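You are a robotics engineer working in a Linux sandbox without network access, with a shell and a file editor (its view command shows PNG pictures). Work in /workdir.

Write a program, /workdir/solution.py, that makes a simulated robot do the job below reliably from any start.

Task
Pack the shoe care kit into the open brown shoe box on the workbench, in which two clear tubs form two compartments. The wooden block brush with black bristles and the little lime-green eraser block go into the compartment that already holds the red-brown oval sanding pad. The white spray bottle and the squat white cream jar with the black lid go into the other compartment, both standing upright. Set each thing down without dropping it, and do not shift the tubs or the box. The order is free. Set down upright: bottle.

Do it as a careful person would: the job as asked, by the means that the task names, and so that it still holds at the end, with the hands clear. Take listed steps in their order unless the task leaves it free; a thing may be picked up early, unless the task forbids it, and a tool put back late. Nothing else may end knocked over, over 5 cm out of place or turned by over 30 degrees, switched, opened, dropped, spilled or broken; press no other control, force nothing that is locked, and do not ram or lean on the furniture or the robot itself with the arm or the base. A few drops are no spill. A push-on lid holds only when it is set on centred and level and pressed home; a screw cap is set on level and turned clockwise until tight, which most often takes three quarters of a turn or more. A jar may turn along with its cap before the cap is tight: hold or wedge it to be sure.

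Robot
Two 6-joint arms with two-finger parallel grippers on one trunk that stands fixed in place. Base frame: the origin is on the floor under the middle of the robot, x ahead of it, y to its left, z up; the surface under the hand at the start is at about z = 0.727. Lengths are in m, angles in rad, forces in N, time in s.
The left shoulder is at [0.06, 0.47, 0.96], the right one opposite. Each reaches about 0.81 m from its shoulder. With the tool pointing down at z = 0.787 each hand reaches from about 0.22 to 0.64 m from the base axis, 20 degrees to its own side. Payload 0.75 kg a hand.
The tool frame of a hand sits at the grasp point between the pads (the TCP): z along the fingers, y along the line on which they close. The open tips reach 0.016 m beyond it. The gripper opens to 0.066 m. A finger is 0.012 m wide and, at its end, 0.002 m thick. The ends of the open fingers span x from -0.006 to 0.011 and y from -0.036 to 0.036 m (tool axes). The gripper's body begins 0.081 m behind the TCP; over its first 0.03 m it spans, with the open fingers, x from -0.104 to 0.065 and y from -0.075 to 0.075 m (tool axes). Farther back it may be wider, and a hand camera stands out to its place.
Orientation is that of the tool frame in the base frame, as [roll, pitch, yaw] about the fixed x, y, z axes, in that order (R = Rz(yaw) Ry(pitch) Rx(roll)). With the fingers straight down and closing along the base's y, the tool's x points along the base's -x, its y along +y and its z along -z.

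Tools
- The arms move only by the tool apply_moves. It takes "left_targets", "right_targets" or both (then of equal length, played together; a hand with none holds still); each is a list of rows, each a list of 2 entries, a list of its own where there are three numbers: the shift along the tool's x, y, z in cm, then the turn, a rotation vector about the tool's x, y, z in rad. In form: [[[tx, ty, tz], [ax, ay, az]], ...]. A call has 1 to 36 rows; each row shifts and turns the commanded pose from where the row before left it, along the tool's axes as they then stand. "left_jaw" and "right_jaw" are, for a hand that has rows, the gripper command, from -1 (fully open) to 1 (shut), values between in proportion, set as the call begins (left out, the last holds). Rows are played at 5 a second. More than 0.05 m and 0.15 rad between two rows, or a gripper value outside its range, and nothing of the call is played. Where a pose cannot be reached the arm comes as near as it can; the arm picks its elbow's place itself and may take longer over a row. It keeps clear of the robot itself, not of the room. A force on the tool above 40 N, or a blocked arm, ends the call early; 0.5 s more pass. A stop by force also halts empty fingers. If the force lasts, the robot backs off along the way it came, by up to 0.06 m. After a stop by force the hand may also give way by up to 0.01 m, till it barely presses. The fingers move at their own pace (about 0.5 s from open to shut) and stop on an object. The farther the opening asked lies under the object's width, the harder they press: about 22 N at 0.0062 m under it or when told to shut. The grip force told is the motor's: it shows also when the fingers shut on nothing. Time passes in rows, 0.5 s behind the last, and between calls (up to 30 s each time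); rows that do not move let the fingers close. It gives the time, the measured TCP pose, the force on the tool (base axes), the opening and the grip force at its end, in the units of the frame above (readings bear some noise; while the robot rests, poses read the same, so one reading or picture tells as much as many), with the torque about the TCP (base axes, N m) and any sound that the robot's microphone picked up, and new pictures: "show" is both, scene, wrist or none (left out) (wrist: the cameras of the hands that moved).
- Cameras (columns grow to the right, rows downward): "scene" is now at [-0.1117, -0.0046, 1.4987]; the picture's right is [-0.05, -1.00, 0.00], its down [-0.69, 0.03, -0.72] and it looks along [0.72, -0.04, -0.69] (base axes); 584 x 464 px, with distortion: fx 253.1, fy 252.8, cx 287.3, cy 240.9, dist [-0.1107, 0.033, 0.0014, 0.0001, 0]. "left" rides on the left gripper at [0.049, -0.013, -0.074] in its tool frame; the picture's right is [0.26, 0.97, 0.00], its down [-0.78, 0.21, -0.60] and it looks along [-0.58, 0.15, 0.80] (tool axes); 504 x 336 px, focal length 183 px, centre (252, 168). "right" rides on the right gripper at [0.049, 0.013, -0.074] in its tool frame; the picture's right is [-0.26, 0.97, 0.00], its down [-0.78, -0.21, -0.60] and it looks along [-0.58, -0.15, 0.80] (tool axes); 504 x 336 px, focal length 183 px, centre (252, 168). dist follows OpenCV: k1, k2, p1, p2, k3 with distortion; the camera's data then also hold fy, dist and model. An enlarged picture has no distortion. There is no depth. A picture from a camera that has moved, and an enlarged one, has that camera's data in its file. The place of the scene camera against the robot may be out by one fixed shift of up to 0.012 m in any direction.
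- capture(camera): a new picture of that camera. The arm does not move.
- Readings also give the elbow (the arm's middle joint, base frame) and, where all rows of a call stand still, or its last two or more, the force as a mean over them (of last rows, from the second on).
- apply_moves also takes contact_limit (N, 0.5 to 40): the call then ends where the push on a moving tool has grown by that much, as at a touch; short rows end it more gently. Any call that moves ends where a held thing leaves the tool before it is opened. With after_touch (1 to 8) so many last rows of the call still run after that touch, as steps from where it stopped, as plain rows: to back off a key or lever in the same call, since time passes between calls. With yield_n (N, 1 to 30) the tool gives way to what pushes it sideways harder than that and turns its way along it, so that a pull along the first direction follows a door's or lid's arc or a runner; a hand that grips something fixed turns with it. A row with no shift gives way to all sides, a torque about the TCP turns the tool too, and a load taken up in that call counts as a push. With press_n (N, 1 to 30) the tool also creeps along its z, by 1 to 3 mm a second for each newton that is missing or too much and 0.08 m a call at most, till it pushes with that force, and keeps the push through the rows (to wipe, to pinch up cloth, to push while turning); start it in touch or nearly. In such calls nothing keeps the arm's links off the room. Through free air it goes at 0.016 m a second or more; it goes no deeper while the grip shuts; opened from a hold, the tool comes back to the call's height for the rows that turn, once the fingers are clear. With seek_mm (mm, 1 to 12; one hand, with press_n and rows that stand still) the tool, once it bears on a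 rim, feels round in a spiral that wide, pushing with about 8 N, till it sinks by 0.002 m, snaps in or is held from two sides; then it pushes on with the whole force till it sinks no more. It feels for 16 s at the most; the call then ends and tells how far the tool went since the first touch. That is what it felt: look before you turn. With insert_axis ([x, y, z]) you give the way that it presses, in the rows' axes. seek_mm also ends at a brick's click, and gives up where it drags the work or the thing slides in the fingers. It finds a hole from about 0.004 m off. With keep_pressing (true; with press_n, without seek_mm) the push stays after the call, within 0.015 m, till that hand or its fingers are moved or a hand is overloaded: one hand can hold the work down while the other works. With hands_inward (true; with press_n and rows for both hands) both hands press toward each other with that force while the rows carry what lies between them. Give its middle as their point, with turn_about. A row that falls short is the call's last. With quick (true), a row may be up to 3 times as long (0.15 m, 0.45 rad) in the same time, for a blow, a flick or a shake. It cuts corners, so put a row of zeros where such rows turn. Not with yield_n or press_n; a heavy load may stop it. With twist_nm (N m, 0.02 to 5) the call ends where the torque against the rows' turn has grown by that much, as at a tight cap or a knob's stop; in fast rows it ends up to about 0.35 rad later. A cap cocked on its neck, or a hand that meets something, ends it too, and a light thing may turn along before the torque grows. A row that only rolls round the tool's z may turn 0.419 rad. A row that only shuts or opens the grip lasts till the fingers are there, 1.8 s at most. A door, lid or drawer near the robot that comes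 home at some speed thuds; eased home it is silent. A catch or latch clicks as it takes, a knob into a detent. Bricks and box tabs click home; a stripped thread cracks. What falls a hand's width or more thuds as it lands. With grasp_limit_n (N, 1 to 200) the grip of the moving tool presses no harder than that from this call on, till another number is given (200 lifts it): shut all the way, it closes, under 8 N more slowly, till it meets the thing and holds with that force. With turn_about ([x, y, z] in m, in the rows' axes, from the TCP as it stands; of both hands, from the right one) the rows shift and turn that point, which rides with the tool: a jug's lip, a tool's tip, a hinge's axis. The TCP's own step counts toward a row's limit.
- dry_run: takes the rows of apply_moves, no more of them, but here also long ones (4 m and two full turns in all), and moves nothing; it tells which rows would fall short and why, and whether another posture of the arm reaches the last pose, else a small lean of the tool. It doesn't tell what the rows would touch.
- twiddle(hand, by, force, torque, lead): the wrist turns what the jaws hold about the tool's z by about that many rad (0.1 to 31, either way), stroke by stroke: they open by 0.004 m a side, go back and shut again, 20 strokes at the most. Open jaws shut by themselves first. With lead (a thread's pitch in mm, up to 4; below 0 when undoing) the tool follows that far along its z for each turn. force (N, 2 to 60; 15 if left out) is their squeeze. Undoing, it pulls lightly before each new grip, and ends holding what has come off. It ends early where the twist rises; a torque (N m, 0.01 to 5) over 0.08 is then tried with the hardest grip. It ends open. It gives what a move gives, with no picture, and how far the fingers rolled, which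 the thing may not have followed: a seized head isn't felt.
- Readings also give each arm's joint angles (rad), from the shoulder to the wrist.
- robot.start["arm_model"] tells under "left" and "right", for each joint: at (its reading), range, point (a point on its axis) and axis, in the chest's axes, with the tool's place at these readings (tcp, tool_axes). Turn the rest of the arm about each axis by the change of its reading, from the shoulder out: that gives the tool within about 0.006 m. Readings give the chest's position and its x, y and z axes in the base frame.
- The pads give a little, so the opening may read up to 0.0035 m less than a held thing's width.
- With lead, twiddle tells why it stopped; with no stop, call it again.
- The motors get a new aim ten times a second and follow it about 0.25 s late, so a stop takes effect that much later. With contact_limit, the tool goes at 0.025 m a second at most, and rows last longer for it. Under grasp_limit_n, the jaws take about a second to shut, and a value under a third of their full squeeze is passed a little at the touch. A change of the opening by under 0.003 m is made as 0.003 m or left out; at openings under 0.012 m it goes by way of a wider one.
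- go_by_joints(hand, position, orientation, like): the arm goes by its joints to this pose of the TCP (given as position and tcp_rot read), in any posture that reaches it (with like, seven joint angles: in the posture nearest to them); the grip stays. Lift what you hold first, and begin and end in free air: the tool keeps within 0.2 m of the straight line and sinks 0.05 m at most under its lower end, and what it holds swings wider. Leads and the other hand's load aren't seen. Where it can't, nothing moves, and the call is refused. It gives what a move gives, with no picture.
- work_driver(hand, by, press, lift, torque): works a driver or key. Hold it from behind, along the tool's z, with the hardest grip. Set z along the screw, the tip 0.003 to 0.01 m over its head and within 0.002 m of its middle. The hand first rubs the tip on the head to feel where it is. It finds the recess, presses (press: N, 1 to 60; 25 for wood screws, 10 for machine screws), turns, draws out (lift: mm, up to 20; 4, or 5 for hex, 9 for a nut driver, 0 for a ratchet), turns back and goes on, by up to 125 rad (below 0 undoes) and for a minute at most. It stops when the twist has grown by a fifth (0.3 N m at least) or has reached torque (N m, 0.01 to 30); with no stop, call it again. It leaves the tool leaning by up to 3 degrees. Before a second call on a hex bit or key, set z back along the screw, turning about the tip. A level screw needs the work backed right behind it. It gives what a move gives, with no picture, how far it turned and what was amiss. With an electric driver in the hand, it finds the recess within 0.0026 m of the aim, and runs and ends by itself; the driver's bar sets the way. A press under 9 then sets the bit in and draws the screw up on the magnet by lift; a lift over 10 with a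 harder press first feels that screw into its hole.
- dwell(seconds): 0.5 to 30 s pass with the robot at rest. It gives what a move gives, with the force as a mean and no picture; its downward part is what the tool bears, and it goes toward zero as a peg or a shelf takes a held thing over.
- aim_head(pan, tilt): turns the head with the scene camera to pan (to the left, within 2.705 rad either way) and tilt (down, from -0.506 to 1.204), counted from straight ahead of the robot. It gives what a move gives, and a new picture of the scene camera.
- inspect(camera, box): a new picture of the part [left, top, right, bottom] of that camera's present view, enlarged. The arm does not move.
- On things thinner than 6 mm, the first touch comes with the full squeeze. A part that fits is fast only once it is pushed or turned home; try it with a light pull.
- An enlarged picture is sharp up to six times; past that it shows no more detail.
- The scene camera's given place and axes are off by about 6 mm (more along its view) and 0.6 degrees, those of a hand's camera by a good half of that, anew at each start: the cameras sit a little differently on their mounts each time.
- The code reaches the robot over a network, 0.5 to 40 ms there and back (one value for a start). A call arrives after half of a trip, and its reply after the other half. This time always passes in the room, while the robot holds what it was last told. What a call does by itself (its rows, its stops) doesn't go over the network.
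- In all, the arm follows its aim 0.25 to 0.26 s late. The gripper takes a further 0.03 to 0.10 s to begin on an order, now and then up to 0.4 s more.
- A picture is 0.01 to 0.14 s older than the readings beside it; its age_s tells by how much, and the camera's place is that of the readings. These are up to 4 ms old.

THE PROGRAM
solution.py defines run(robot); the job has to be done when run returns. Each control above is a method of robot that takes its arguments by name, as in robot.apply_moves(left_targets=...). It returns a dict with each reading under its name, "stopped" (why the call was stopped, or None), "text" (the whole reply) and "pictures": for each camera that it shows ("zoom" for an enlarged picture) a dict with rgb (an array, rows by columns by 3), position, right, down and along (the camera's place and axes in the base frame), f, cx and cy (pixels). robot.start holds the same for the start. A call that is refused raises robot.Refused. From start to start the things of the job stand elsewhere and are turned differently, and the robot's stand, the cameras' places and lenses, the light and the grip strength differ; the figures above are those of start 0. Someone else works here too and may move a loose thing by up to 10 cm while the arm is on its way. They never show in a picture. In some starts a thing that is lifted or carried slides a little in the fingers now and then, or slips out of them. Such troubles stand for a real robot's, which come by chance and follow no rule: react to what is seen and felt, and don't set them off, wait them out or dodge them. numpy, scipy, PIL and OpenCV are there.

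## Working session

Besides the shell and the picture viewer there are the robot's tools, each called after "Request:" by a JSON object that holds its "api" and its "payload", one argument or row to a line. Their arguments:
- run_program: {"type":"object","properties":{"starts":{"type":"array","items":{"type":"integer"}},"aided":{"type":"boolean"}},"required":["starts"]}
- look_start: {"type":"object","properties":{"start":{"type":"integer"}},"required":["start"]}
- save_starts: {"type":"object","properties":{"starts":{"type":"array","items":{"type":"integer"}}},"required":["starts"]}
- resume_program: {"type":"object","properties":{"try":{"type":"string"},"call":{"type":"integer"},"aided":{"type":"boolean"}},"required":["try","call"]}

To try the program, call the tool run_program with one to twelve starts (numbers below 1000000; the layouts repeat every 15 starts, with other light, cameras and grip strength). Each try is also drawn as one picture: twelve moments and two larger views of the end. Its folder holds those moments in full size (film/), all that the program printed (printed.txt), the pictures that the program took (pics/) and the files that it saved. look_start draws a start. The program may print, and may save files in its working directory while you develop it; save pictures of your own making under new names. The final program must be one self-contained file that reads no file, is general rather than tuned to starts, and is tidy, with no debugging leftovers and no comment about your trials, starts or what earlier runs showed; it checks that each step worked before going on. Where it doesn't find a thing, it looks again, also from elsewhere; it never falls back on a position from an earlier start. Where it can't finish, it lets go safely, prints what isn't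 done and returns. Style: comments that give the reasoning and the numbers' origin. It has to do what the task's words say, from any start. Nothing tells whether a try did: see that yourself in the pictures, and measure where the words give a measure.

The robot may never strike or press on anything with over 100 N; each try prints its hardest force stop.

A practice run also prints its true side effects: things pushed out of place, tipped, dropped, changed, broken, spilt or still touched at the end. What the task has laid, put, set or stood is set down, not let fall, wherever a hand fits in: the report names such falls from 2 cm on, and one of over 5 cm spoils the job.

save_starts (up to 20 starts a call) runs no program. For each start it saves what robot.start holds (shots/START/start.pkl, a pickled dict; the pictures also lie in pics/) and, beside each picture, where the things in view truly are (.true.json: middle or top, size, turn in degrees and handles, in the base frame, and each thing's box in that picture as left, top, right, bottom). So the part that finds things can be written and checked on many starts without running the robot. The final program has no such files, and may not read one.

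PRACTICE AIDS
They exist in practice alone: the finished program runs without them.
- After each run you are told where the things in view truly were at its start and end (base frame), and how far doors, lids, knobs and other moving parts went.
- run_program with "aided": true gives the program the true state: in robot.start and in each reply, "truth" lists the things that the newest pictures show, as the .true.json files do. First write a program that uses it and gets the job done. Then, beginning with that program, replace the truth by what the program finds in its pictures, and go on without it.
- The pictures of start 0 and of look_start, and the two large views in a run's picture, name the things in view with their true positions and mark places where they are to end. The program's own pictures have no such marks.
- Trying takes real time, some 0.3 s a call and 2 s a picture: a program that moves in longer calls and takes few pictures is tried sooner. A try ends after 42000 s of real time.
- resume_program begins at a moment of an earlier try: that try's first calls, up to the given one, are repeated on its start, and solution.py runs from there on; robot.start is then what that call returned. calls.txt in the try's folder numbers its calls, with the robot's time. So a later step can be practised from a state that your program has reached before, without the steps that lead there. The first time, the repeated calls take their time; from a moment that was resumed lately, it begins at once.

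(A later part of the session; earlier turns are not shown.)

```bash
cd /workdir && cat src/40_arm.py
```

```text
# ---------------------------------------------------------------------------------- the arms

DOWN = pose(turn=np.diag([-1.0, 1.0, -1.0]))  # fingers straight down, closing along the base's y
OPEN = 0.066  # the gripper's full opening
TIP = 0.016  # the fingertips beyond the TCP
JOINTS = (0, 1, 3, 4, 5, 6)  # the third of the seven readings is no joint on this arm
# Measured by moving the joints to and fro, in rad and in rad per m that the wrist hangs out from the
# shoulder: how far weight and friction hold each joint back from its command. Friction is put a
# sixth too low, so that a joint that turns round falls short rather than overshoots.
WEIGHT = np.array([[0, 0, -6, 0, 0, 0], [0, -55, 0, 0, 0, 0]]) * 1e-3
FRICTION = np.array([[2, 3.5, 6.5, 2, 3, 2], [0, 26, 0, 0, 0, 0]]) * 1e-3

# Likely sizes of an arm's unknowns: the zeros of its six joints, the sag of shoulder and elbow
# (rad per m of lever), turn and shift of its camera, turn and shift of the bench frame. They follow
# the robot's description: the hand is out by 2 to 6 degrees, its camera by 0.35 degrees and 4 mm.
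ZEROS, SAG, CAMERA_TURN, CAMERA_SHIFT, BENCH_TURN, BENCH_SHIFT = (
    slice(0, 6), slice(6, 8), slice(8, 11), slice(11, 14), slice(14, 17), slice(17, 20))
ERROR_SPREAD = np.repeat([0.015, 0.05, 0.02, 0.006, 0.004, 0.006, 0.012, 0.004], [3, 3, 2, 3, 3, 3, 2, 1])


def tool_pose(position, azimuth, lean=0.0, roll=0.0):
    """Fingers down, then leaning so that they point ahead along the azimuth, or aside by roll."""
    return pose(position, UP * azimuth) @ pose(turn=(roll, 0, 0)) @ pose(turn=(0, -lean, 0)) @ DOWN


def finger_sections(gap):
    """Cross-sections (finger, section, corner, xyz) of the two wedge-shaped fingers."""
    sections = ((TIP, -0.003, 0.008, 0.000, 0.002), (-0.024, -0.017, 0.015, 0.004, 0.022),
                (-0.040, -0.022, 0.023, 0.005, 0.025), (-0.075, -0.024, 0.023, 0.008, 0.025))
    finger = np.array([[(x0, y0, z), (x1, y0, z), (x1, y1, z), (x0, y1, z)]
                       for z, x0, x1, y0, y1 in sections])
    finger[..., 1] += gap / 2
    return np.array([finger, finger * (1, -1, 1)])


def finger_outline():
    """The open fingers as the hand camera sees them: near outer edge, tip and far inner edge."""
    near, far = np.array([0.0076, OPEN / 2, 0.0162]), np.array([-0.0022, OPEN / 2, 0.0170])
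    edges = [((near + (0.0051, 0.0161, -0.03), near), 20), ((near, far), 8),
             ((far, far + (-0.0146, 0.004, -0.04)), 20)]
    finger = np.vstack([strokes(ends, count, closed=False) for ends, count in edges])
    return np.vstack([finger, finger[:, ::-1] * (1, -1, 1)])


class Link:
    """Passes calls to the robot and keeps the newest readings."""

    def __init__(self, robot):
        self.robot = robot
        self.readings = dict(robot.start)

    def call(self, name, **arguments):
        try:
            reply = getattr(self.robot, name)(**arguments)
        except self.robot.Refused as refusal:
            raise Trouble(f"{name} was refused: {refusal}") from refusal
        self.readings.update(reply)
        return reply


class Arm:
    """One arm, steered in the bench frame through a model of the errors of its readings."""

    def __init__(self, link, name):
        self.link, self.name = link, name
        self.side = 1 if name == "left" else -1
        start = link.readings
        model = start["arm_model"][name]
        chest = pose(start["chest position"], np.transpose(start["chest axes"]))
        self._at = np.take(model["at"], JOINTS)
        self._points = apply(chest, np.take(model["point"], JOINTS, 0))
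        self._axes = np.take(model["axis"], JOINTS, 0) @ chest[:3, :3].T
        self._tool = chest @ pose(model["tcp"], Rotation.from_matrix(model["tool_axes"]).as_matrix().T)
        self.upper_arm, self.forearm, self.hand_length = norm(
            np.diff([*self._points[[1, 2, 4]], self._tool[:3, 3]], axis=0), axis=1)
        self.reach = self.upper_arm + self.forearm - 0.007  # the elbow must stay a little bent
        self._mount = inv(self._read()) @ camera_pose(start["pictures"][name])
        self.errors = np.zeros(len(ERROR_SPREAD))
        self.calibrated = False
        self.command = self._read()  # the pose that the robot was last told, as far as known
        self.stray = np.zeros(6)  # shift and turn of the command beyond what weight and friction explain
        self.drag = np.zeros(6)  # the way each joint last moved, -1 to 1

    # --- readings and kinematics

    def _reading(self, name):
        return self.link.readings[f"{self.name}_{name}"]

    def _read(self):
        """The tool's pose as the robot tells it."""
        turn = Rotation.from_euler("xyz", self._reading("tcp_rot")).as_matrix()
        return pose(self._reading("position"), turn)

    def _chain(self, angles):
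        """The tool's pose, and a point and the direction of each joint's axis."""
        frame, points, axes = np.eye(4), [], []
        for point, axis, angle in zip(self._points, self._axes, angles - self._at):
            points.append(apply(frame, point))
            axes.append(frame[:3, :3] @ axis)
            frame = frame @ turn_about(point, axis * angle)
        return frame @ self._tool, np.array(points), np.array(axes)

    def _solve(self, goal, angles):
        """The joint angles near these that give the goal, by damped Newton steps."""
        for _ in range(12):
            tool, points, axes = self._chain(angles)
            miss = np.r_[goal[:3, 3] - tool[:3, 3], turn_of(goal @ inv(tool))]
            if norm(miss) < 2e-5:
                break
            slopes = np.c_[np.cross(axes, tool[:3, 3] - points), axes]
            step = np.linalg.solve(slopes @ slopes.T + 1e-5 * np.eye(6), slopes @ miss)
            angles = angles + step * min(1, 0.2 / abs(step).max())
            angles[2] = max(angles[2], 0.3)  # the elbow is straight at 0.2
        return angles

    def _levers(self, angles):
        """How far the wrist hangs out from shoulder and elbow."""
        points = self._chain(angles)[1]
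        return norm(points[4, :2] - points[1:3, :2], axis=1)

    @staticmethod
    def _offsets(errors, levers):
        return errors[ZEROS] + np.r_[0, errors[SAG] * levers, 0, 0, 0]

    def _to_bench(self, errors):
        return shifted(turn_about(self._tool[:3, 3], errors[BENCH_TURN]), errors[BENCH_SHIFT])

    def _true_tool(self, angles, levers, errors):
        return self._to_bench(errors) @ self._chain(angles + self._offsets(errors, levers))[0]

    def _camera_mount(self, errors):
        return shifted(self._mount, errors[CAMERA_SHIFT]) @ pose(turn=errors[CAMERA_TURN])

    @property
    def angles(self):
        """The joint readings, made finer with the tool's pose, which is told to more digits."""
        return self._solve(self._read(), np.take(self._reading("joint angles"), JOINTS))

    @property
    def pose(self):
        """Where the tool truly is, in the bench frame."""
        angles = self.angles
        return self._true_tool(angles, self._levers(angles), self.errors)

    @property
    def gap(self):
        return self._reading("finger_gap")

    @property
    def shoulder(self):
        return apply(self._to_bench(self.errors), self._points[1])

    def wrist_and_elbow(self, tools):
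        """Where wrist and elbow are for each of these tool poses."""
        wrist = tools[:, :3, 3] - self.hand_length * tools[:, :3, 2]
        distance = norm(wrist - self.shoulder, axis=1, keepdims=True)
        out = (wrist - self.shoulder) / distance
        up = UP - out * out[:, 2:]
        along = (distance ** 2 + self.upper_arm ** 2 - self.forearm ** 2) / (2 * distance)
        rise = np.sqrt(np.maximum(self.upper_arm ** 2 - along ** 2, 0))
        return wrist, self.shoulder + along * out + rise * up / norm(up, axis=1, keepdims=True)

    def reaches(self, tools):
        """Which tool poses the arm can take and steer well.

        The wrist bends 126 and rolls 175 degrees at most. Nearly straight, it would have to spin
        round for a small move, so it stays bent downward.
        """
        wrist, elbow = self.wrist_and_elbow(tools)
        out, forearm, fingers = wrist - self.shoulder, (wrist - elbow) / self.forearm, tools[:, :3, 2]
        bend = np.degrees(np.arccos(np.clip((forearm * fingers).sum(1), -1, 1)))
        downward = (np.cross(forearm, fingers) * np.cross(UP, out)).sum(1) > 0
        roll = np.degrees(wrap(heading(tools[:, :2, 1].T) - np.pi / 2 - heading(out.T)))
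        return (norm(out, axis=1) <= self.reach) & downward & (bend > 13) & (bend < 118) & (abs(roll) < 155)

    def within_reach(self, tool):
        """The pose, drawn level toward the shoulder as far as the arm's length asks."""
        out = tool[:3, 3] - self.hand_length * tool[:3, 2] - self.shoulder
        allowed = np.sqrt(max((self.reach + 0.003) ** 2 - out[2] ** 2, 0))
        return shifted(tool, out * (1, 1, 0) * min(allowed / norm(out[:2]) - 1, 0))

    # --- moving

    def _numbers(self, tool):
        """Position, tilt and azimuth. The azimuth counts so that no way crosses the wrist's stop."""
        outward = heading(tool[:3, 3] - self.hand_length * tool[:3, 2] - self.shoulder)
        azimuth = outward + wrap(heading(tool[:, 1]) - np.pi / 2 - outward)
        return np.r_[tool[:3, 3], turn_of(pose(turn=-UP * azimuth) @ tool @ DOWN), azimuth]

    def way(self, corners, stride):
        """Poses along straight lines through these poses, at most stride metres apart."""
        poses = []
        for a, b in itertools.pairwise(map(self._numbers, corners)):
            # The hand's outermost parts lie about a quarter of a metre from the TCP.
            count = int(max(norm(b[:3] - a[:3]), 0.25 * norm(b[3:] - a[3:])) / stride) + 1
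            for x in np.linspace(a, b, count + 1)[1:]:
                poses.append(self.within_reach(pose(x[:3], UP * x[6]) @ pose(turn=x[3:6]) @ DOWN))
        return poses

    def _play(self, commands, **options):
        """Send the robot through these commanded poses and let it come to rest. Returns any stop's reason."""
        rows = []
        for command in commands:
            step = inv(self.command) @ command
            count = int(max(norm(step[:3, 3]) / 0.049, norm(turn_of(step)) / 0.149)) + 1  # a row's limits
            shares = [pose(step[:3, 3] * k, turn_of(step) * k) for k in np.linspace(0, 1, count + 1)]
            rows += [[(100 * (inv(a) @ b)[:3, 3]).tolist(), turn_of(inv(a) @ b).tolist()]
                     for a, b in itertools.pairwise(shares)]
            self.command = command
        rows += [[[0, 0, 0], [0, 0, 0]]] * 2
        for first in range(0, len(rows), 36):
            options[self.name + "_targets"] = rows[first:first + 36]
            if stop := self.link.call("apply_moves", **options)["stopped"]:
                with suppress(Trouble):
                    self.reset_command()
                return stop
        return None

    def _lag(self, angles, drag):
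        """How far each joint stays behind its command."""
        return (1, self._levers(angles)[0]) @ (WEIGHT + FRICTION * drag)

    def reset_command(self):
        """Rows are steps from a commanded pose that the robot does not tell. Set it to the pose read."""
        weight = self._lag(self.angles, 0)
        self.command, self.stray = self._read(), np.zeros(6)
        self.drag = np.clip(weight / (weight - self._lag(self.angles, 1)), -1, 1)  # friction bears the weight
        self.link.call("go_by_joints", hand=self.name, position=self._reading("position"),
                       orientation=self._reading("tcp_rot"), like=self._reading("joint angles"))

    def _readings_for(self, tool, angles):
        """The joint readings near these at which the tool truly has this pose."""
        offsets = self._offsets(self.errors, self._levers(angles))
        return self._solve(inv(self._to_bench(self.errors)) @ tool, angles + offsets) - offsets

    def _follow(self, way, touching):
        """Go along these poses, telling each joint as much beyond them as it will lag behind."""
        angles, start, commands = self.angles, self.pose, []
        if not touching:
            expected = self._chain(angles + self._lag(angles, self.drag))[0]
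            stray = np.r_[(self.command - expected)[:3, 3], turn_of(self.command @ inv(expected))]
            self.stray += 0.65 * (stray - self.stray)  # part of it is chance, and different next time
        for tool in way:
            before, angles = angles, self._readings_for(tool, angles)
            self.drag = np.clip(self.drag + (angles - before) / 0.002, -1, 1)
            command = self._chain(angles + self._lag(angles, self.drag))[0]
            stray = self.stray / (1 + (norm((tool - start)[:3, 3]) / 0.1) ** 2)  # true for short ways only
            commands.append(shifted(turn_about(command[:3, 3], stray[3:]) @ command, stray[:3]))
        self.stray = stray
        return self._play(commands)

    def move(self, *goals, stride=0.025, touching=False):
        """Move from where the tool is through the goals, by stride metres a row (five a second).

        With the elbow bent by under a radian or so, friction alone can read as 40 N, since the force
        is reckoned from the motors. Such a stop is gone on from, three times at most.
        """
        way = self.way([self.pose, *goals], stride)
        for _ in range(4):
            stop = self._follow(way, touching)
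            if stop is None:
                return
            if "force" not in stop or self.angles[2] > 1.1:
                break
            here = self.pose
            way = way[np.argmin([norm((tool - here)[:3, 3]) for tool in way]):]
        raise Blocked(f"the {self.name} arm was {stop}")

    def descend(self, goal, *heights):
        """Come down to the goal with a halt at each height over it.

        Each leg makes good the error of the one before, and the shoulder, which has most friction,
        keeps turning the same way. Returns the way that the fingertips still lack.
        """
        for height in (*heights, 0):
            above = shifted(goal, UP * height)
            if above[2, 3] < self.pose[2, 3] or not height:
                self.move(above, stride=0.012)
                if self.miss(above)[2] < -0.012:  # more than friction accounts for
                    raise Blocked(f"something is in the way of the {self.name} hand")
        return self.miss(goal)

    def miss(self, goal):
        return apply(goal - self.pose, UP * TIP)

    def set_gap(self, gap):
        jaw = {self.name + "_jaw": float(np.clip(1 - 2 * gap / OPEN, -1, 1))}
        for _ in range(3):  # a stop by force halts the fingers too
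            if self._play([self.command] * 2, **jaw) is None:
                return
        raise Blocked(f"the {self.name} hand is stuck")

    # --- the hand camera

    def look(self):
        picture = self.link.call("capture", camera=self.name)["pictures"][self.name]
        mount = self._camera_mount(self.errors)
        view = View(picture, self.pose @ mount)
        for finger in finger_sections(self.gap):
            for pair in itertools.pairwise(finger):
                corners = view.pixels(apply(inv(mount), np.vstack(pair)))
                cv2.fillConvexPoly(view.hidden, cv2.convexHull(np.int32(corners.round())), 1)
        spare = 7 if self.calibrated else 21  # pixels; the mount's error moves the fingers by up to 10
        view.hidden = cv2.dilate(view.hidden, np.ones((spare, spare), np.uint8))
        return view

    def calibrate(self, shots, box):
        """Find the arm's errors from (view, joint readings) of the box, taken with open fingers.

        Returns the share of the outlines that then lies on edges.
        """
        levers = [self._levers(angles) for _, angles in shots]
        parts = [box.outlines(view.pose[:3, 3]) for view, _ in shots]
        layers = [(view, weights) for (view, _), outlines in zip(shots, parts) for weights, _ in outlines]

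        def box_model(errors):
            mount = self._camera_mount(errors)
            tools = [self._true_tool(angles, lever, errors) for (_, angles), lever in zip(shots, levers)]
            return [apply(to_camera, outline)
                    for to_camera, outlines in zip(inv(tools @ mount), parts) for _, outline in outlines]

        def finger_model(errors):
            return [apply(inv(self._camera_mount(errors)), fingers)]

        # In the mean of the pictures the room blurs away and the fingers stay.
        first = shots[0][0]
        mean = View({"rgb": np.mean([view.rgb for view, _ in shots], 0), "f": first.f,
                     "cx": first.centre[0] + 0.5, "cy": first.centre[1] + 0.5}, None)
        fingers = finger_outline()
        tries = np.zeros((13 ** 3, len(ERROR_SPREAD)))
        tries[:, CAMERA_SHIFT] = grid(*[steps(0.009, 0.0015)] * 3)
        scores = mean.edge_scores(BLACK, np.array([finger_model(x)[0] for x in tries]), 3)
        tries[:] = fit_edges([(mean, BLACK)], finger_model, ERROR_SPREAD, tries[scores.argmax()])[0]

        # The wrist's zeros may be out by several degrees while the TCP is out by millimetres only:
        # try them in steps, each with the zeros of the first three joints that keep the TCP put.
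        tool, points, axes = self._chain(self._at)
        slopes = np.cross(axes, tool[:3, 3] - points)
        tries[:, 3:6] = np.radians(grid(*[steps(7.8, 1.3)] * 3))
        tries[:, :3] = -tries[:, 3:6] @ slopes[3:] @ inv(slopes[:3])
        outlines = zip(*([outline[::2] for outline in box_model(x)] for x in tries))
        scores = sum(view.edge_scores(weights, np.array(many), 4)
                     for (view, weights), many in zip(layers, outlines))
        fits = [fit_edges(layers + [(mean, BLACK)], lambda x: box_model(x) + finger_model(x), ERROR_SPREAD,
                          start, (8, 5, 3, 2, 1.5)) for start in best_apart(tries, scores, 0.04, 4)]
        self.errors, quality = max(fits, key=lambda fit: fit[1].mean())
        return quality.mean()
```

```bash
cd /workdir && ls runs/029_start250239 runs/029_start395111 runs/028_start250239; cat runs/028_start250239/printed.txt; cat runs/029_start250239/printed.txt; python dev/rep.py 029_start250239 plan,final,inhand,trouble,release 2>&1 | cut -c1-200; cat dev/plantest.py; cat /tmp/t.py
```

```text
runs/028_start250239:
calls.txt
film
film.png
pics
printed.txt
solution.py

runs/029_start250239:
calls.txt
film
film.png
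log.pkl
pics
printed.txt
solution.py

runs/029_start395111:
calls.txt
film
film.png
log.pkl
pics
printed.txt
solution.py
Packing the brush: the brush is no longer where it was.
Packing the eraser: the eraser is no longer where it was.
robot time 406 s, 253 calls, cpu 48 s
41 PLAN cream jar left c0.29 lean 15 {'width': 0.058, 'z': 0.022, 'ahead': 0.0, 'yaw': 0.0, 'cost': 0.0}
60 inhand cream jar v26 q0.94 err (0.8 -2.1 -0.3) slide (-1.8 -0.2 -0.3) [ 0.  -0.5 -0.1]
60 final cream jar (527.2 175.2 756.0) yaw 50 tilt 0 clear (8.8 21.8 36.4 12.1)
62 inhand cream jar v27 q0.76 err (-0.0 -0.5 0.1) slide (-1.8 0.0 0.7) [-0.2 -1.5 -0.1]
62 final cream jar (527.2 175.2 756.0) yaw 50 tilt 0 clear (9.7 22.4 38.9 12.1)
68 inhand cream jar v29 q0.78 err (-0.5 -0.8 0.6) tilt 0/1 slide (-1.8 -0.1 0.3) [ 0.1 -1.7 -0.2]
76 release [('am jar', [0.529, 0.175, 0.756], 0.735, 1)]
89 PLAN eraser left c0.63 lean 15 {'width': 0.012, 'z': -0.002, 'ahead': -0.006, 'yaw': 0.0, 'cost': 0.0}
97 TROUBLE the eraser is no longer where it was
98 release [('am jar', [0.53, 0.174, 0.756], 0.735, 0)]
113 PLAN eraser left c1.13 lean 20 {'width': 0.034, 'z': -0.002, 'ahead': 0.0, 'yaw': 1.5707963267948966, 'cost': 0.0}
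133 inhand eraser v50 q0.89 err (-4.8 -0.9 2.2) yaw 0.5 slide (1.9 -0.0 2.1) [ 0.1  0.1 -0.2]
133 final eraser (535.7 6.5 746.8) yaw -165 tilt 11 clear (6.8 13.1 7.8 10.3)
135 inhand eraser v51 q0.72 err (-2.3 -2.8 0.8) yaw -0.3 tilt 12/12 slide (2.0 0.0 2.8) [-0.1  0.8  0.2]
135 final eraser (535.7 6.5 746.8) yaw -165 tilt 11 clear (7.3 13.1 7.6 10.3)
141 inhand eraser v53 q0.78 err (-2.1 -4.4 0.1) yaw -0.7 tilt 12/11 slide (1.3 0.0 3.4) [-0.2  1.5  0.2]
148 release [(' block', [0.54, 0.008, 0.747], 0.739, 12)]
163 PLAN brush right c2.31 lean 35 {'width': 0.036, 'z': 0.021, 'ahead': 0.01, 'yaw': 0.0, 'cost': 0.05}
184 inhand brush v63 q0.84 err (-0.7 -2.4 1.2) yaw 0.6 slide (-1.1 0.4 -0.1) [-0.2  0.1 -0.4]
184 final brush (511.9 31.3 757.7) yaw 24 tilt 6 clear (4.1 1.9 2.4 5.1)
187 inhand brush v64 q0.73 err (-1.4 0.6 0.7) yaw -0.0 tilt 6/6 slide (-1.0 0.3 0.3) [ 0.3  0.2 -0.5]
187 final brush (511.9 31.3 757.7) yaw 24 tilt 6 clear (4.0 1.7 2.4 5.1)
193 inhand brush v66 q0.77 err (-2.4 0.5 1.1) yaw -0.2 tilt 6/6 slide (-1.1 0.4 -0.1) [ 0.2 -0.2 -0.5]
200 release [(' brush', [0.516, 0.033, 0.758], 0.739, 5)]
211 PLAN spray bottle left c0.10 lean 5 {'width': 0.049, 'z': 0.088, 'ahead': 0.0, 'yaw': 0.0, 'cost': 0.0}
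229 inhand spray bottle v74 q0.78 err (-0.2 -0.2 1.5) slide (-0.9 0.0 1.3) [ 0.3  0.3 -0.1]
229 final spray bottle (464.2 157.3 804.0) yaw -10 tilt 0 clear (37.8 81.4 69.3 11.7)
231 inhand spray bottle v75 q0.60 err (-0.7 -1.3 1.2) tilt 0/1 slide (-1.2 0.0 1.3) [ 0.3  0.1 -0.1]
231 final spray bottle (464.2 157.3 804.0) yaw -10 tilt 0 clear (37.9 81.5 69.5 11.7)
237 inhand spray bottle v77 q0.66 err (-0.3 -1.0 0.1) slide (-1.2 0.0 1.4) [ 0.4  0.2 -0.1]
244 release [('bottle', [0.466, 0.157, 0.804], 0.735, 1)]
import sys,time; sys.path.insert(0,'/workdir/dev')
from lib import *
S=core(); import os; ALL=os.environ.get('ALL')
NM={'cream jar':'brown shoe cream jar','spray bottle':'shoe cleaner bottle','brush':'black bristle brush','eraser':'lime eraser block'}
def setup(s):
    T={t['name']:t for c in ['scene','left','right'] for t in json.load(open(f'/workdir/shots/{s}/pics/000_{c}.true.json'))['things']}
    class R: start=pickle.load(open(f'/workdir/shots/{s}/start.pkl','rb'))
    l=S.Link(R); arms=[S.Arm(l,h) for h in('left','right')]
    box=S.Box.__new__(S.Box); box.pose=S.on_bench(*T['brown shoe box']['centre'][:2]); box.tubs={t:box.pose@S.pose((0,t.y,0)) for t in(S.PAD_TUB,S.FREE_TUB)}
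    room=S.Room(); room.box=box; room.places=({k:S.on_bench(*T[NM[k.name]]['centre'][:2],np.radians(T[NM[k.name]]['yaw'])) for k in S.KIT}); return arms,room
if __name__=='__main__':
  for s in map(int,sys.argv[1:]):
    arms,room=setup(s); todo=list(S.KIT); t=time.time()
    for k in S.KIT:
        todo.remove(k); partner=next((o for o in todo if o.tub is k.tub),None)
        try: p=S.choose(room,arms,k)
        except S.Trouble as e: print(s,e); continue
        g=room.places[k]@p.grasp; n=p.arm._numbers(g)
        held=np.linalg.inv(S.pinch_pose(p.pinch,p.lean)); tl=S.final_pose(room,k,p,held); loc=np.linalg.inv(room.box.tubs[k.tub])@tl@held
        c=lambda x:np.minimum(99,(x[0]*1e3).round()).astype(int)
        if not k.round or ALL: print('%2d %-6s %s c%.2f az%4.0f lean%3.0f roll%3.0f w%2.0f x%2.0f'%(s,k.name[-6:],p.arm.name[0],p.cost,np.degrees(n[6]),np.degrees(p.lean),np.degrees(n[3]),p.pinch.width*1e3,p.pinch.ahead*1e3),c(room.clearances(p.arm,g[None],p.pinch.width+.02,k)).min(),'->',(loc[:2,3]*1e3).round().astype(int),'%.0f tilt %.0f'%(np.degrees(S.heading(loc[:,0])),np.degrees(np.arccos(min(1,loc[2,2])))),c(room.clearances(p.arm,tl[None],p.pinch.width+.007,k,held))[[1,2,3,6]])
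        room.places[k]=p.target
  print(time.time()-t)
import sys; sys.path.insert(0,'/workdir/dev')
from plantest import *
from numpy.linalg import inv
arms,room=setup(9); jar,er,br,bo=S.KIT
p=loadpic('/workdir/runs/028_start250239/pics/188_zoom'); v=S.View(p,S.camera_pose(p)); m=v.on_level(np.array([v.rgb.shape[1::-1]])/2,S.BENCH+.017)[0]; m[2]=S.BENCH
f,q=S.best_of(br.standing_fits(v,br.guesses(v,m,.03),None)); print(f[:3,3],np.degrees(S.heading(f[:,0])),q)
room.note(jar,S.on_bench(.529,.176)); 
def show(p):
    held=inv(S.pinch_pose(p.pinch,p.lean)); tl=S.final_pose(room,br,p,held); loc=inv(room.box.tubs[br.tub])@tl@held
    print(p.arm.name,'c%.2f lean %.0f ahead %.0f'%(p.cost,np.degrees(p.lean),p.pinch.ahead*1e3),(loc[:2,3]*1e3).round(),'%.0f'%np.degrees(S.heading(loc[:,0])),(room.clearances(p.arm,tl[None],p.pinch.width+.007,br,held)[0]*1e3).round(),'%.2f'%room.costs(p.arm,tl[None],p.pinch.width+.007,br,held)[0])
for where in (room.places[br],f):
  room.note(br,where)
  for e in ((.519,.008),(.522,.011)):
    room.note(er,S.on_bench(*e,np.radians(167))); P=sorted(S.plans(room,arms,br),key=lambda p:p.cost)
    for a in arms: 
        p=next((p for p in P if p.arm is a),None)
        if p: show(p)
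```

```bash
cd /workdir && cat runs/029_start395111/printed.txt; python dev/rep.py 029_start395111 plan,final,inhand,trouble,release 2>&1 | grep -v -e jar -e bottle | cut -c1-200; python /tmp/t.py; python dev/plantest.py 0 1 2 3 4 5 6 7 8 9 10 11 12 13 14; cat dev/summ.py
```

```text
robot time 346 s, 230 calls, cpu 38 s
89 PLAN eraser right c1.06 lean 20 {'width': 0.034, 'z': -0.002, 'ahead': 0.0, 'yaw': 1.5707963267948966, 'cost': 0.0}
108 inhand eraser v40 q0.67 err (-2.3 0.4 1.1) yaw -0.2 tilt 1/1 slide (1.7 0.0 2.1) [-0.1  0.6  0.1]
108 final eraser (573.5 -46.6 746.8) yaw -15 tilt 11 clear (7.3 11.2 7.0 10.3)
110 inhand eraser v41 q0.69 err (-0.9 1.8 -0.2) yaw -0.3 tilt 12/11 slide (1.6 -0.0 2.7) [ 0.3  0.7 -0.5]
110 final eraser (573.5 -46.6 746.8) yaw -15 tilt 11 clear (7.5 11.4 7.7 10.3)
116 inhand eraser v43 q0.73 err (-0.8 1.7 0.7) yaw 0.2 tilt 11/11 slide (1.4 -0.0 2.8) [ 0.4  0.8 -0.6]
123 release [(' block', [0.575, -0.046, 0.748], 0.74, 11)]
142 PLAN brush right c1.18 lean 15 {'width': 0.036, 'z': 0.021, 'ahead': 0.0, 'yaw': 0.0, 'cost': 0.0}
161 inhand brush v53 q0.74 err (-0.1 -0.7 0.8) yaw -0.4 tilt 1/1 slide (0.9 0.2 1.0) [0.1 0.3 0.2]
161 final brush (542.7 -70.9 760.6) yaw -25 tilt 7 clear (9.4 15.2 4.1 5.7)
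163 inhand brush v54 q0.79 err (-0.5 0.1 1.0) yaw 0.1 tilt 8/8 slide (0.8 0.3 1.3) [-0.   0.6  0.2]
163 final brush (543.8 -71.4 757.7) yaw -18 tilt 6 clear (7.1 10.1 6.7 4.7)
169 inhand brush v56 q0.73 err (-0.2 -0.4 0.9) yaw -0.3 tilt 5/6 slide (0.8 0.1 1.5) [0.3 0.3 0.2]
176 release [(' brush', [0.546, -0.069, 0.758], 0.739, 6)]
[ 0.3398 -0.1963  0.727 ] 138.6660049755663 0.5325128529381671
left c11.71 lean 40 ahead 0 [12.  0.] 23 [97. 12. 13. 13. 81. 40.  4.] 0.70
right c2.95 lean 35 ahead 10 [6. 4.] 24 [87.  4.  2.  4. 69. 33.  0.] 2.57
left c11.60 lean 40 ahead 0 [12.  4.] 23 [97.  9. 13. 13. 84. 40.  4.] 0.77
right c3.09 lean 35 ahead 10 [12. 12.] 6 [78.  3. -1.  3. 64. 25.  4.] 2.68
left c6.97 lean 40 ahead 0 [12.  0.] 23 [97. 12. 13. 13. 81. 40.  4.] 0.70
right c2.95 lean 35 ahead 10 [6. 4.] 24 [87.  4.  2.  4. 69. 33.  0.] 2.57
left c6.86 lean 40 ahead 0 [12.  4.] 23 [97.  9. 13. 13. 84. 40.  4.] 0.77
right c3.08 lean 35 ahead 10 [12. 12.] 6 [78.  3. -1.  3. 64. 25.  4.] 2.68
 0 eraser r c0.33 az 139 lean 15 roll -0 w34 x 0 22 -> [ 0 23] -0 tilt 3 [15 17 18 14]
 0 brush  r c0.59 az  32 lean 10 roll  0 w36 x 0 49 -> [  6 -12] 0 tilt 6 [ 6 23 21 11]
 1 eraser r c0.20 az  57 lean 10 roll -0 w34 x 0 36 -> [ 0 23] 0 tilt 0 [13 17 19 14]
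 1 brush  r c0.59 az  21 lean 10 roll -0 w36 x 0 86 -> [  6 -12] 0 tilt 6 [ 6 23 21 11]
 2 eraser r c0.51 az 194 lean 15 roll  0 w34 x 0 15 -> [ 0 23] -0 tilt 3 [15 17 18 14]
 2 brush  r c0.54 az  66 lean  5 roll  0 w36 x 0 58 -> [-12  -8] 180 tilt 6 [ 9 25 37  7]
 3 eraser r c0.53 az  74 lean 15 roll -0 w34 x 0 27 -> [12 23] 0 tilt 11 [15  9 12 14]
 3 brush  r c1.29 az  53 lean 20 roll -0 w36 x 0 91 -> [ 6 -8] 6 tilt 3 [ 3 14 11  5]
 4 eraser r c0.20 az  47 lean 10 roll -0 w34 x 0 33 -> [ 0 23] 0 tilt 0 [13 17 19 14]
 4 brush  r c0.60 az  -8 lean 10 roll -0 w36 x 0 50 -> [  6 -12] 0 tilt 6 [ 6 23 21 11]
 5 eraser r c0.20 az  83 lean 10 roll -0 w34 x 0 33 -> [ 0 23] 0 tilt 0 [13 17 19 14]
 5 brush  r c0.78 az  73 lean  5 roll  6 w36 x 0 18 -> [-12  -8] 180 tilt 6 [ 9 25 37  7]
 6 eraser l c0.55 az   2 lean 20 roll -6 w12 x-6 27 -> [ 36 -19] -15 tilt 11 [10 14 21 14]
 6 brush  r c0.71 az  86 lean  5 roll -0 w36 x 0 50 -> [-6  4] 18 tilt 0 [ 7 16 18  5]
 7 eraser r c0.21 az  61 lean 10 roll  0 w34 x 0 26 -> [ 0 23] 0 tilt 0 [13 17 19 14]
 7 brush  r c0.64 az 129 lean 10 roll  0 w36 x 0 52 -> [  6 -12] 0 tilt 6 [ 6 23 21 11]
 8 eraser r c0.24 az  84 lean 10 roll  0 w34 x 0 21 -> [ 0 23] 0 tilt 0 [13 17 19 14]
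 8 brush  r c0.67 az 134 lean 10 roll  0 w36 x 0 32 -> [  6 -12] 0 tilt 6 [ 6 23 21 11]
 9 eraser l c1.50 az -89 lean 20 roll -6 w34 x 0 14 -> [ 36 -23] -165 tilt 11 [ 6 13  5 10]
 9 brush  r c2.04 az 139 lean 35 roll -0 w36 x20 63 -> [6 0] 24 tilt 6 [4 4 6 7]
10 eraser r c0.51 az  44 lean 15 roll -0 w34 x 0 37 -> [12 23] 0 tilt 11 [15  9 12 14]
10 brush  r c1.27 az  51 lean 20 roll  0 w36 x10 92 -> [12 -8] 0 tilt 3 [ 4  9 14  7]
11 eraser r c0.78 az 121 lean 20 roll  0 w34 x 0 18 -> [12 23] 0 tilt 12 [15  9 10 15]
11 brush  r c1.27 az  42 lean 20 roll -6 w36 x 0 35 -> [12 -8] 12 tilt 6 [ 6 17  7  6]
12 eraser r c0.26 az 142 lean 10 roll  0 w34 x 0 28 -> [ 0 23] 0 tilt 0 [13 17 19 14]
12 brush  r c0.65 az 141 lean 10 roll  0 w36 x 0 39 -> [  6 -12] 0 tilt 6 [ 6 23 21 11]
13 eraser r c0.30 az -16 lean 15 roll -0 w34 x 0 25 -> [ 0 23] -0 tilt 3 [15 17 18 14]
13 brush  r c0.63 az 116 lean 10 roll -0 w36 x 0 78 -> [  6 -12] 0 tilt 6 [ 6 23 21 11]
14 eraser r c0.20 az  46 lean 10 roll -0 w34 x 0 34 -> [ 0 23] 0 tilt 0 [13 17 19 14]
14 brush  r c0.87 az  17 lean 15 roll  6 w36 x 0 19 -> [12 -8] -0 tilt 6 [ 9 21 18  7]
12.52030062675476
import sys; sys.path.insert(0,'/workdir/dev')
from rep import *
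import glob,os
for d in sorted(sum([glob.glob('/workdir/runs/'+a+'*') for a in sys.argv[1:]],[])):
    r=Run(os.path.basename(d)); out=[]; prev=None; cur=None
    for e in r.ev:
        k=e['kind']
        if k=='plan': prev=None; cur=e['thing']
        if k=='inhand':
            dd=e['held']@inv(e['before']); sl=S.apply(dd,[0,0,.01])-[0,0,.01]; t=r.truth(e['view'],e['thing']) if r.W is not None else None
            er=0 if t is None else norm(S.apply(e['frame'],S.UP*MID[e['thing']])-t[0])
            if norm(sl)>.003 or norm(S.turn_of(dd))>.05 or e['q']<.3 or er>.005: out.append('%d %s'%(e['n'],r.line(e)))
        elif k=='trouble' or (k=='call' and r.line(e)): out.append('%d %s %s'%(e['n'],r.line(e)[:150],e['who']))
        elif k=='release' and cur and r.W is not None:
            t=r.views[e['view']][1][NM[cur]]; z=t['foot_top_z'][0]-S.BENCH-K[cur].tub.rest
            if z>.002: out.append('%d release %s high %.3f'%(e['n'],cur,z))
        elif k=='fit' and e['frame'] is not None and r.W is not None:
            t=r.truth(e['view'],e['thing'])
            if t is not None:
                er=norm(S.apply(e['frame'],S.UP*MID[e['thing']])-t[0])
                if (er>.008 and e['q']>.4) or (er<.008 and e['q']<.42 and 'approach' not in e['who']): out.append('%d %s'%(e['n'],r.line(e)))
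            elif e['q']>.42: out.append('%d %s'%(e['n'],r.line(e)))
        elif k=='cal' and e['q']<.68: out.append(r.line(e))
    print('==',r.name); print('\n'.join(out)) if out else None
```

```bash
cd /workdir && ls runs/028_start250239/pics | grep png | tr '\n' ' '; echo; sed -n 150,240p runs/028_start250239/calls.txt | cut -c1-170
```

```text
000_left.png 000_right.png 000_scene.png 004_scene.png 005_zoom.png 006_zoom.png 010_left.png 012_left.png 014_left.png 017_left.png 019_left.png 021_left.png 024_zoom.png 028_right.png 031_right.png 033_right.png 036_right.png 038_right.png 040_right.png 043_zoom.png 044_zoom.png 045_zoom.png 046_zoom.png 048_zoom.png 049_zoom.png 050_zoom.png 053_left.png 059_left.png 062_left.png 071_zoom.png 073_left.png 076_left.png 077_zoom.png 083_left.png 101_left.png 103_zoom.png 104_zoom.png 105_zoom.png 106_zoom.png 110_left.png 116_left.png 119_left.png 127_zoom.png 129_left.png 133_left.png 134_zoom.png 140_left.png 158_left.png 160_zoom.png 161_zoom.png 162_zoom.png 165_right.png 170_right.png 173_right.png 183_zoom.png 184_zoom.png 185_zoom.png 186_zoom.png 187_zoom.png 188_zoom.png 191_left.png 197_left.png 200_left.png 210_zoom.png 212_left.png 214_left.png 215_zoom.png 221_left.png 236_left.png 238_zoom.png 239_zoom.png 241_left.png 247_left.png 250_left.png 258_left.png 261_left.png 262_zoom.png 267_left.png 283_left.png 
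150 253.3 s apply_moves
151 255.3 s apply_moves
152 257.6 s apply_moves
153 259.0 s apply_moves
154 265.4 s apply_moves
155 265.4 s inspect
156 265.5 s inspect
157 265.6 s inspect
158 265.7 s inspect
159 265.8 s inspect
160 266.1 s inspect
161 275.6 s apply_moves
162 276.4 s apply_moves
163 276.4 s capture
164 278.4 s apply_moves
165 280.0 s apply_moves
166 282.8 s apply_moves
167 284.1 s apply_moves
168 284.1 s capture
169 285.8 s apply_moves
170 287.2 s apply_moves
171 287.2 s capture
172 288.7 s apply_moves
173 289.8 s apply_moves
174 291.0 s apply_moves
175 292.1 s apply_moves
176 293.3 s apply_moves
177 294.4 s apply_moves
178 295.6 s apply_moves
179 297.1 s apply_moves
180 297.2 s inspect
181 299.4 s apply_moves
182 299.5 s capture
183 308.0 s apply_moves
184 308.0 s capture
185 309.3 s inspect
186 310.7 s apply_moves
187 312.1 s apply_moves
188 313.4 s apply_moves
189 314.8 s apply_moves
190 314.8 s capture
191 316.1 s apply_moves
192 317.4 s apply_moves
193 318.6 s apply_moves
194 319.9 s apply_moves
195 321.5 s apply_moves
196 323.2 s apply_moves
197 324.4 s apply_moves
198 325.9 s apply_moves
199 328.1 s apply_moves
200 330.0 s apply_moves
201 332.4 s apply_moves
202 333.9 s apply_moves
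203 335.9 s apply_moves
204 335.9 s capture
205 342.3 s apply_moves
206 342.3 s inspect
207 342.4 s inspect
208 346.9 s apply_moves
209 346.9 s capture
210 349.0 s apply_moves
211 350.3 s apply_moves
212 351.7 s apply_moves
213 353.0 s apply_moves
214 353.1 s capture
215 354.5 s apply_moves
216 355.8 s apply_moves
217 355.9 s capture
218 357.1 s apply_moves
219 358.3 s apply_moves
220 359.6 s apply_moves
221 361.0 s apply_moves
222 362.1 s apply_moves
223 363.6 s apply_moves
224 365.4 s apply_moves
225 365.4 s capture
226 371.6 s apply_moves
227 371.7 s capture
228 372.5 s inspect
229 373.8 s apply_moves
230 375.2 s apply_moves
231 376.5 s apply_moves
232 377.9 s apply_moves
233 377.9 s capture
234 379.3 s apply_moves
235 380.6 s apply_moves
236 381.8 s apply_moves
237 383.1 s apply_moves
238 384.3 s apply_moves
239 385.6 s apply_moves
240 387.0 s apply_moves
```

```bash
cd /workdir && cat dev/mont.py; python - <<'E'
import json,numpy as np,cv2
d='runs/028_start250239/pics/'
ims=[]
for n in '158_left 165_right 170_right 173_right 184_zoom 187_zoom 188_zoom 191_left 200_left 212_left 214_left 221_left'.split():
    j=json.load(open(d+n+'.json')); print(n,np.round(j['position'],3),np.round(j['along'],2))
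    im=cv2.resize(cv2.imread(d+n+'.png'),(504,336)); cv2.putText(im,n,(5,20),0,.7,(0,255,255),2); ims.append(im)
cv2.imwrite('/tmp/m.png',np.vstack([np.hstack(ims[i:i+3]) for i in range(0,12,3)]))
E
```

```text
import sys,cv2,numpy as np
def mont(ims,cols,w=None,out='/tmp/o.png'):
    w=w or max(i.shape[1] for i in ims)
    ims=[cv2.resize(i,(w,int(i.shape[0]*w/i.shape[1])),interpolation=cv2.INTER_AREA if w<i.shape[1] else cv2.INTER_CUBIC) for i in ims]
    h=max(i.shape[0] for i in ims)
    ims=[np.pad(i,((0,h-i.shape[0]),(0,0),(0,0))) for i in ims]
    while len(ims)%cols: ims.append(ims[0]*0)
    cv2.imwrite(out,np.vstack([np.hstack(ims[i:i+cols]) for i in range(0,len(ims),cols)]))
if __name__=='__main__':
    g=float(sys.argv[3])
    mont([(255*(cv2.imread(f)/255.)**g).astype('uint8') for f in sys.argv[4:]],int(sys.argv[1]),int(sys.argv[2]))
158_left [0.408 0.036 1.012] [ 0.68  0.07 -0.73]
165_right [ 0.369 -0.306  0.968] [-0.64  0.74 -0.22]
170_right [ 0.342 -0.28   0.853] [-0.63  0.74 -0.21]
173_right [ 0.342 -0.282  0.817] [-0.63  0.75 -0.21]
184_zoom [-0.123 -0.003  1.483] [ 0.59 -0.02 -0.8 ]
187_zoom [-0.123 -0.003  1.483] [ 0.59 -0.02 -0.8 ]
188_zoom [-0.123 -0.003  1.483] [ 0.59 -0.02 -0.8 ]
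191_left [ 0.241 -0.11   0.959] [ 0.82 -0.49 -0.3 ]
200_left [ 0.271 -0.133  0.815] [ 0.82 -0.49 -0.3 ]
212_left [ 0.269 -0.133  0.812] [ 0.82 -0.48 -0.3 ]
214_left [0.445 0.039 0.937] [ 0.91 -0.11 -0.4 ]
221_left [0.447 0.038 0.859] [ 0.91 -0.1  -0.4 ]
```

View /tmp/m.png

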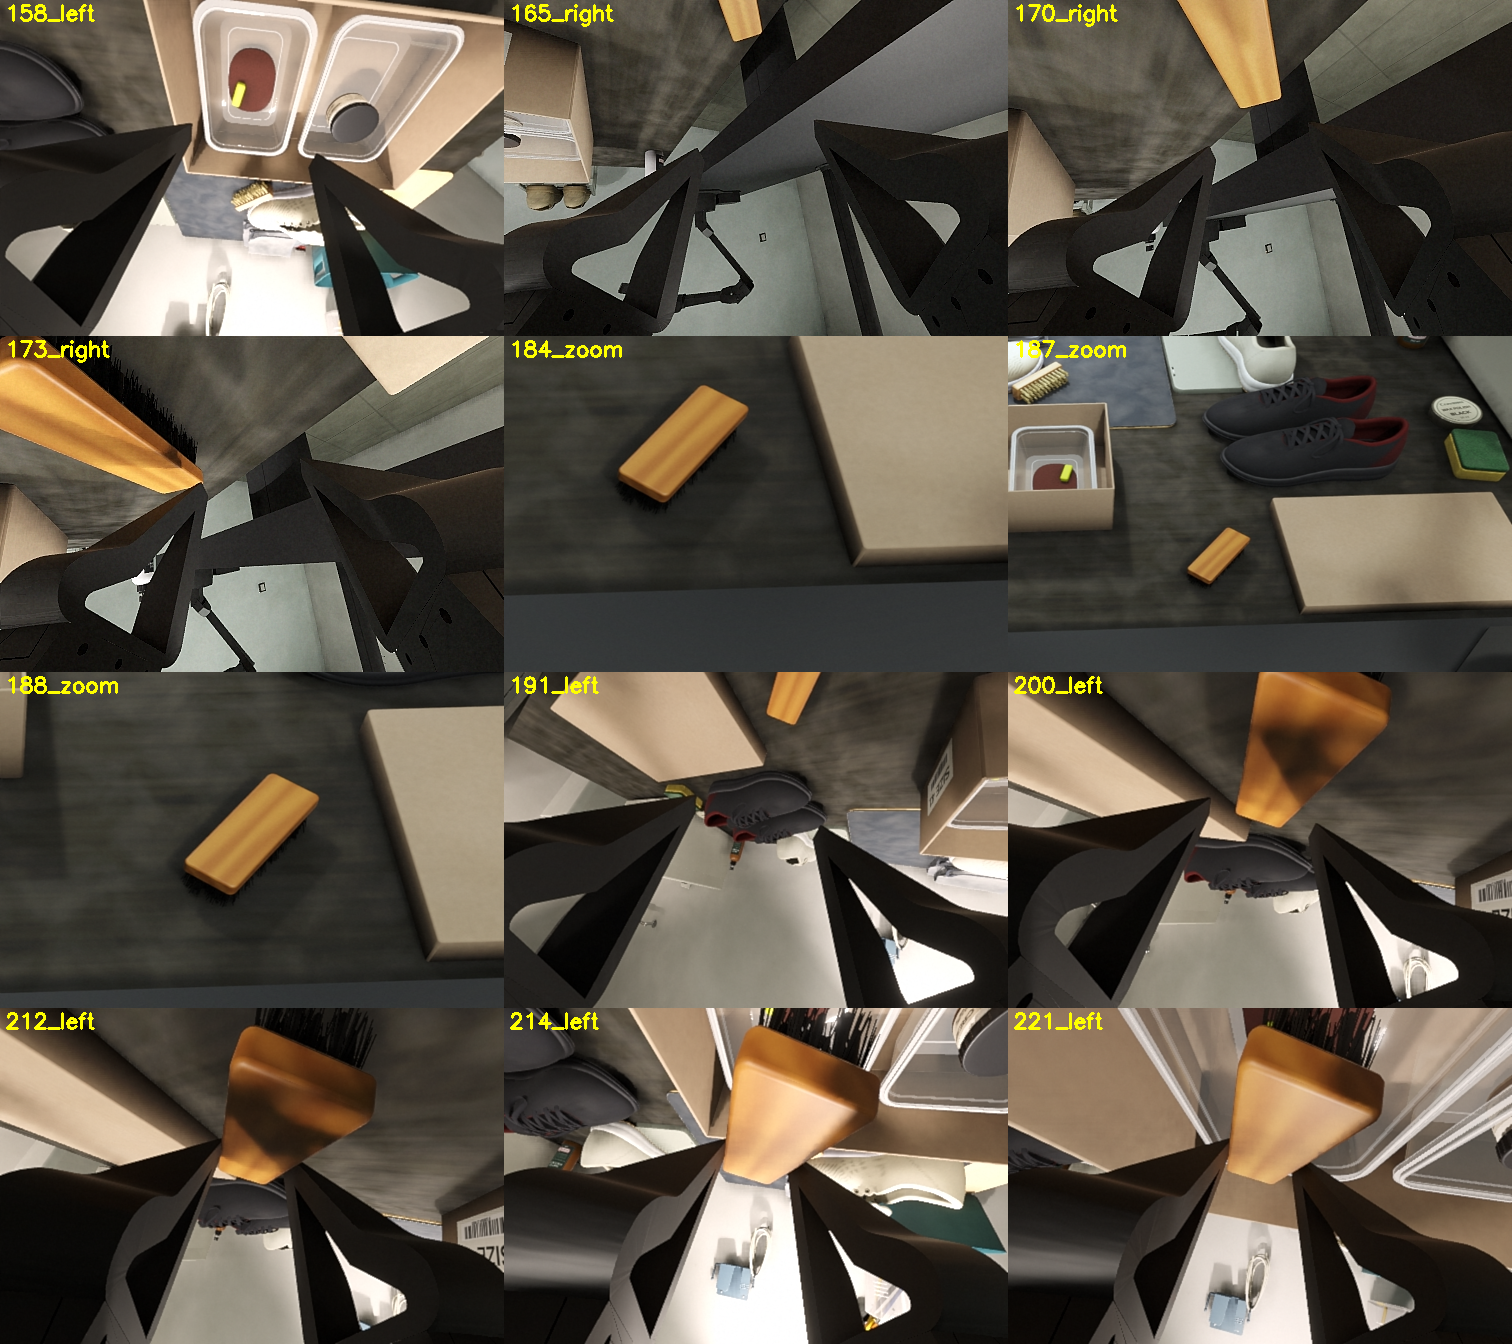

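```bash
cd /workdir && cat dev/lib.py | head -40; sed -n '/^class Box/,/^# ---/p' src/20_vision.py | head -60
```

```text
import numpy as np, cv2, pickle, json, sys
from scipy.spatial.transform import Rotation as Rot
from scipy.optimize import least_squares
np.set_printoptions(precision=4,suppress=True,linewidth=160)
sys.path.insert(0,'/workdir/dev'); sys.path.insert(0,'/workdir')
from mont import mont
def loadpic(base):
    c=json.load(open(base+'.json')); c={k:(np.array(v) if isinstance(v,list) else v) for k,v in c.items()}
    c['rgb']=cv2.imread(base+'.png')[...,::-1].copy(); return c
def camR(c): return np.stack([c['right'],c['down'],c['along']],1)
def proj(c,P,R=None,t=None):
    R=camR(c) if R is None else R; t=c['position'] if t is None else t
    d=(np.atleast_2d(P)-t)@R; x=d[:,0]/d[:,2]; y=d[:,1]/d[:,2]
    if 'dist' in c:
        k=c['dist']; r=x*x+y*y; s=1+k[0]*r+k[1]*r*r; x,y=x*s+2*k[2]*x*y+k[3]*(r+2*x*x),y*s+k[2]*(r+2*y*y)+2*k[3]*x*y
    return np.stack([c['f']*x+c['cx'], c.get('fy',c['f'])*y+c['cy']],1)
def ray(c,uv,R=None):
    R=camR(c) if R is None else R; uv=np.atleast_2d(uv).astype(float)
    return np.stack([(uv[:,0]-c['cx'])/c['f'],(uv[:,1]-c['cy'])/c.get('fy',c['f']),np.ones(len(uv))],1)@R.T
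def gam(im,g=0.7): return (255*(im/255.)**g).astype('uint8')
def grid(im,box,k,step=20,g=0.7):
    l,t,r,b=box; o=cv2.resize(gam(im[t:b,l:r,::-1],g),None,fx=k,fy=k,interpolation=cv2.INTER_CUBIC)
    for x in range((l//step+1)*step,r,step):
        X=int((x-l+.5)*k); cv2.putText(o,str(x),(X-10,10),0,.35,(0,255,255))
        for y in range((t//step+1)*step,b,step): cv2.circle(o,(X,int((y-t+.5)*k)),1,(0,255,255),-1)
    for y in range((t//step+1)*step,b,step): cv2.putText(o,str(y),(0,int((y-t+.5)*k)+3),0,.35,(0,255,255))
    return o
import types,glob
def core():
    m=types.ModuleType('core'); sys.modules['core']=m
    src=''.join(open(f).read() for f in sorted(glob.glob('/workdir/src/*.py'))); open('/tmp/core.py','w').write(src)
    exec(compile(src,'/tmp/core.py','exec'),m.__dict__); return m
def loadviews(S,run):
    o=pickle.load(open(f'/workdir/runs/{run}/out.pkl','rb')); V=[]
    for n,d in o['views']:
        v=S.View(dict(rgb=d['rgb'],f=d['f'],cx=d['centre'][0]+.5,cy=d['centre'][1]+.5),d['pose']); v.hidden=d['hidden']; v.other=d.get('other'); V.append((n,v))
    return o,V
def draw(v,sets,k=1,g=.7,crop=None):
    im=gam(np.uint8(v.rgb[...,::-1]),g).copy()
    cs=cv2.findContours(v.hidden,cv2.RETR_LIST,cv2.CHAIN_APPROX_NONE)[0]; cv2.drawContours(im,cs,-1,(160,90,0),1)
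class Box:
    """Where the box and its tubs stand."""

    def __init__(self, frame, view):
        self.pose = frame
        eye = apply(inv(frame), view.pose[:3, 3])
        self.tubs = {tub: self._fit_tub(tub, view, eye) for tub in (PAD_TUB, FREE_TUB)}

    def _fit_tub(self, tub, view, eye):
        def frame(x):
            return self.pose @ pose((x[0], tub.y + x[1], 0), UP * x[2])

        outline, to_camera = tub_outline(tub, eye), inv(view.pose)
        tries = grid(steps(0.008, 0.002), steps(0.014, 0.002), [0])  # the tubs' play in the box
        scores = view.edge_scores(WHITE, np.array([apply(to_camera @ frame(x), outline) for x in tries]), 2)
        x, _ = fit_edges([(view, WHITE)], lambda x: [apply(to_camera @ frame(x), outline)],
                         (0.01, 0.01, 0.05), tries[scores.argmax()], (3, 2, 1.5))
        return frame(x)

    def tub_round(self, frame):
        """The tub over whose floor a pose lies, or None."""
        return next((tub for tub, own in self.tubs.items()
                     if (abs(apply(inv(own), frame[:3, 3])[:2]) < tub.floor).all()), None)

    def outlines(self, camera):
        """(colour weights, outline) of box, tubs and pad as they show from a camera's place."""
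        eye = apply(inv(self.pose), camera)
        pad = strokes(oblong(PAD_HALF, PAD_TUB.rest, 0.03), 40)
        pad = pad[~behind_walls(pad[:, 0] + (0, PAD_TUB.y, 0), eye)]
        parts = [(CARD, apply(self.pose, box_outline(eye))), (RED, apply(self.tubs[PAD_TUB], pad))]
        parts += [(WHITE, apply(frame, tub_outline(tub, eye))) for tub, frame in self.tubs.items()]
        return [part for part in parts if len(part[1]) >= 8]


def spot_box(view):
    """The box's rough pose: the rim that fits best round a red-brown patch. None if there is none."""
    red, yellow = view.tints()
    best, best_score = None, 0.3  # under that, the rim lies on no real edge
    rim = strokes(oblong(BOX_HALF, BOX_HEIGHT), 60)
    shifts = grid(steps(0.04, 0.004), steps(0.04, 0.004), [0])  # the near wall hides part of the pad
    for patch, length, width in view.patches((red > 0.4) & (yellow < 0.6 * red), BENCH + PAD_TUB.rest):
        if not (0.03 < length < 0.11 and width > 0.012):
            continue
        for yaw in np.radians(np.arange(0, 360, 3)):
            frame = on_bench(*patch[:2, 3], yaw) @ pose((0, -PAD_TUB.y, 0))
            outlines = apply(inv(view.pose), apply(frame, rim) + shifts[:, None, None])
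            scores = view.edge_scores(CARD, outlines, 2)
            if scores.max() > best_score:
                best, best_score = shifted(frame, shifts[scores.argmax()]), scores.max()
    return best


def fit_box(view, guess, camera_free):
    """Fit the box in a head view. Returns its pose, the correction of the camera and the quality.

    The box's size and the bench's height tell the camera's errors in tilt and height.
    """
    def frames(x):
        correction = shifted(turn_about(view.pose[:3, 3], x[3:6]), UP * x[6])
        return guess @ pose((x[0], x[1], 0), UP * x[2]), correction
```

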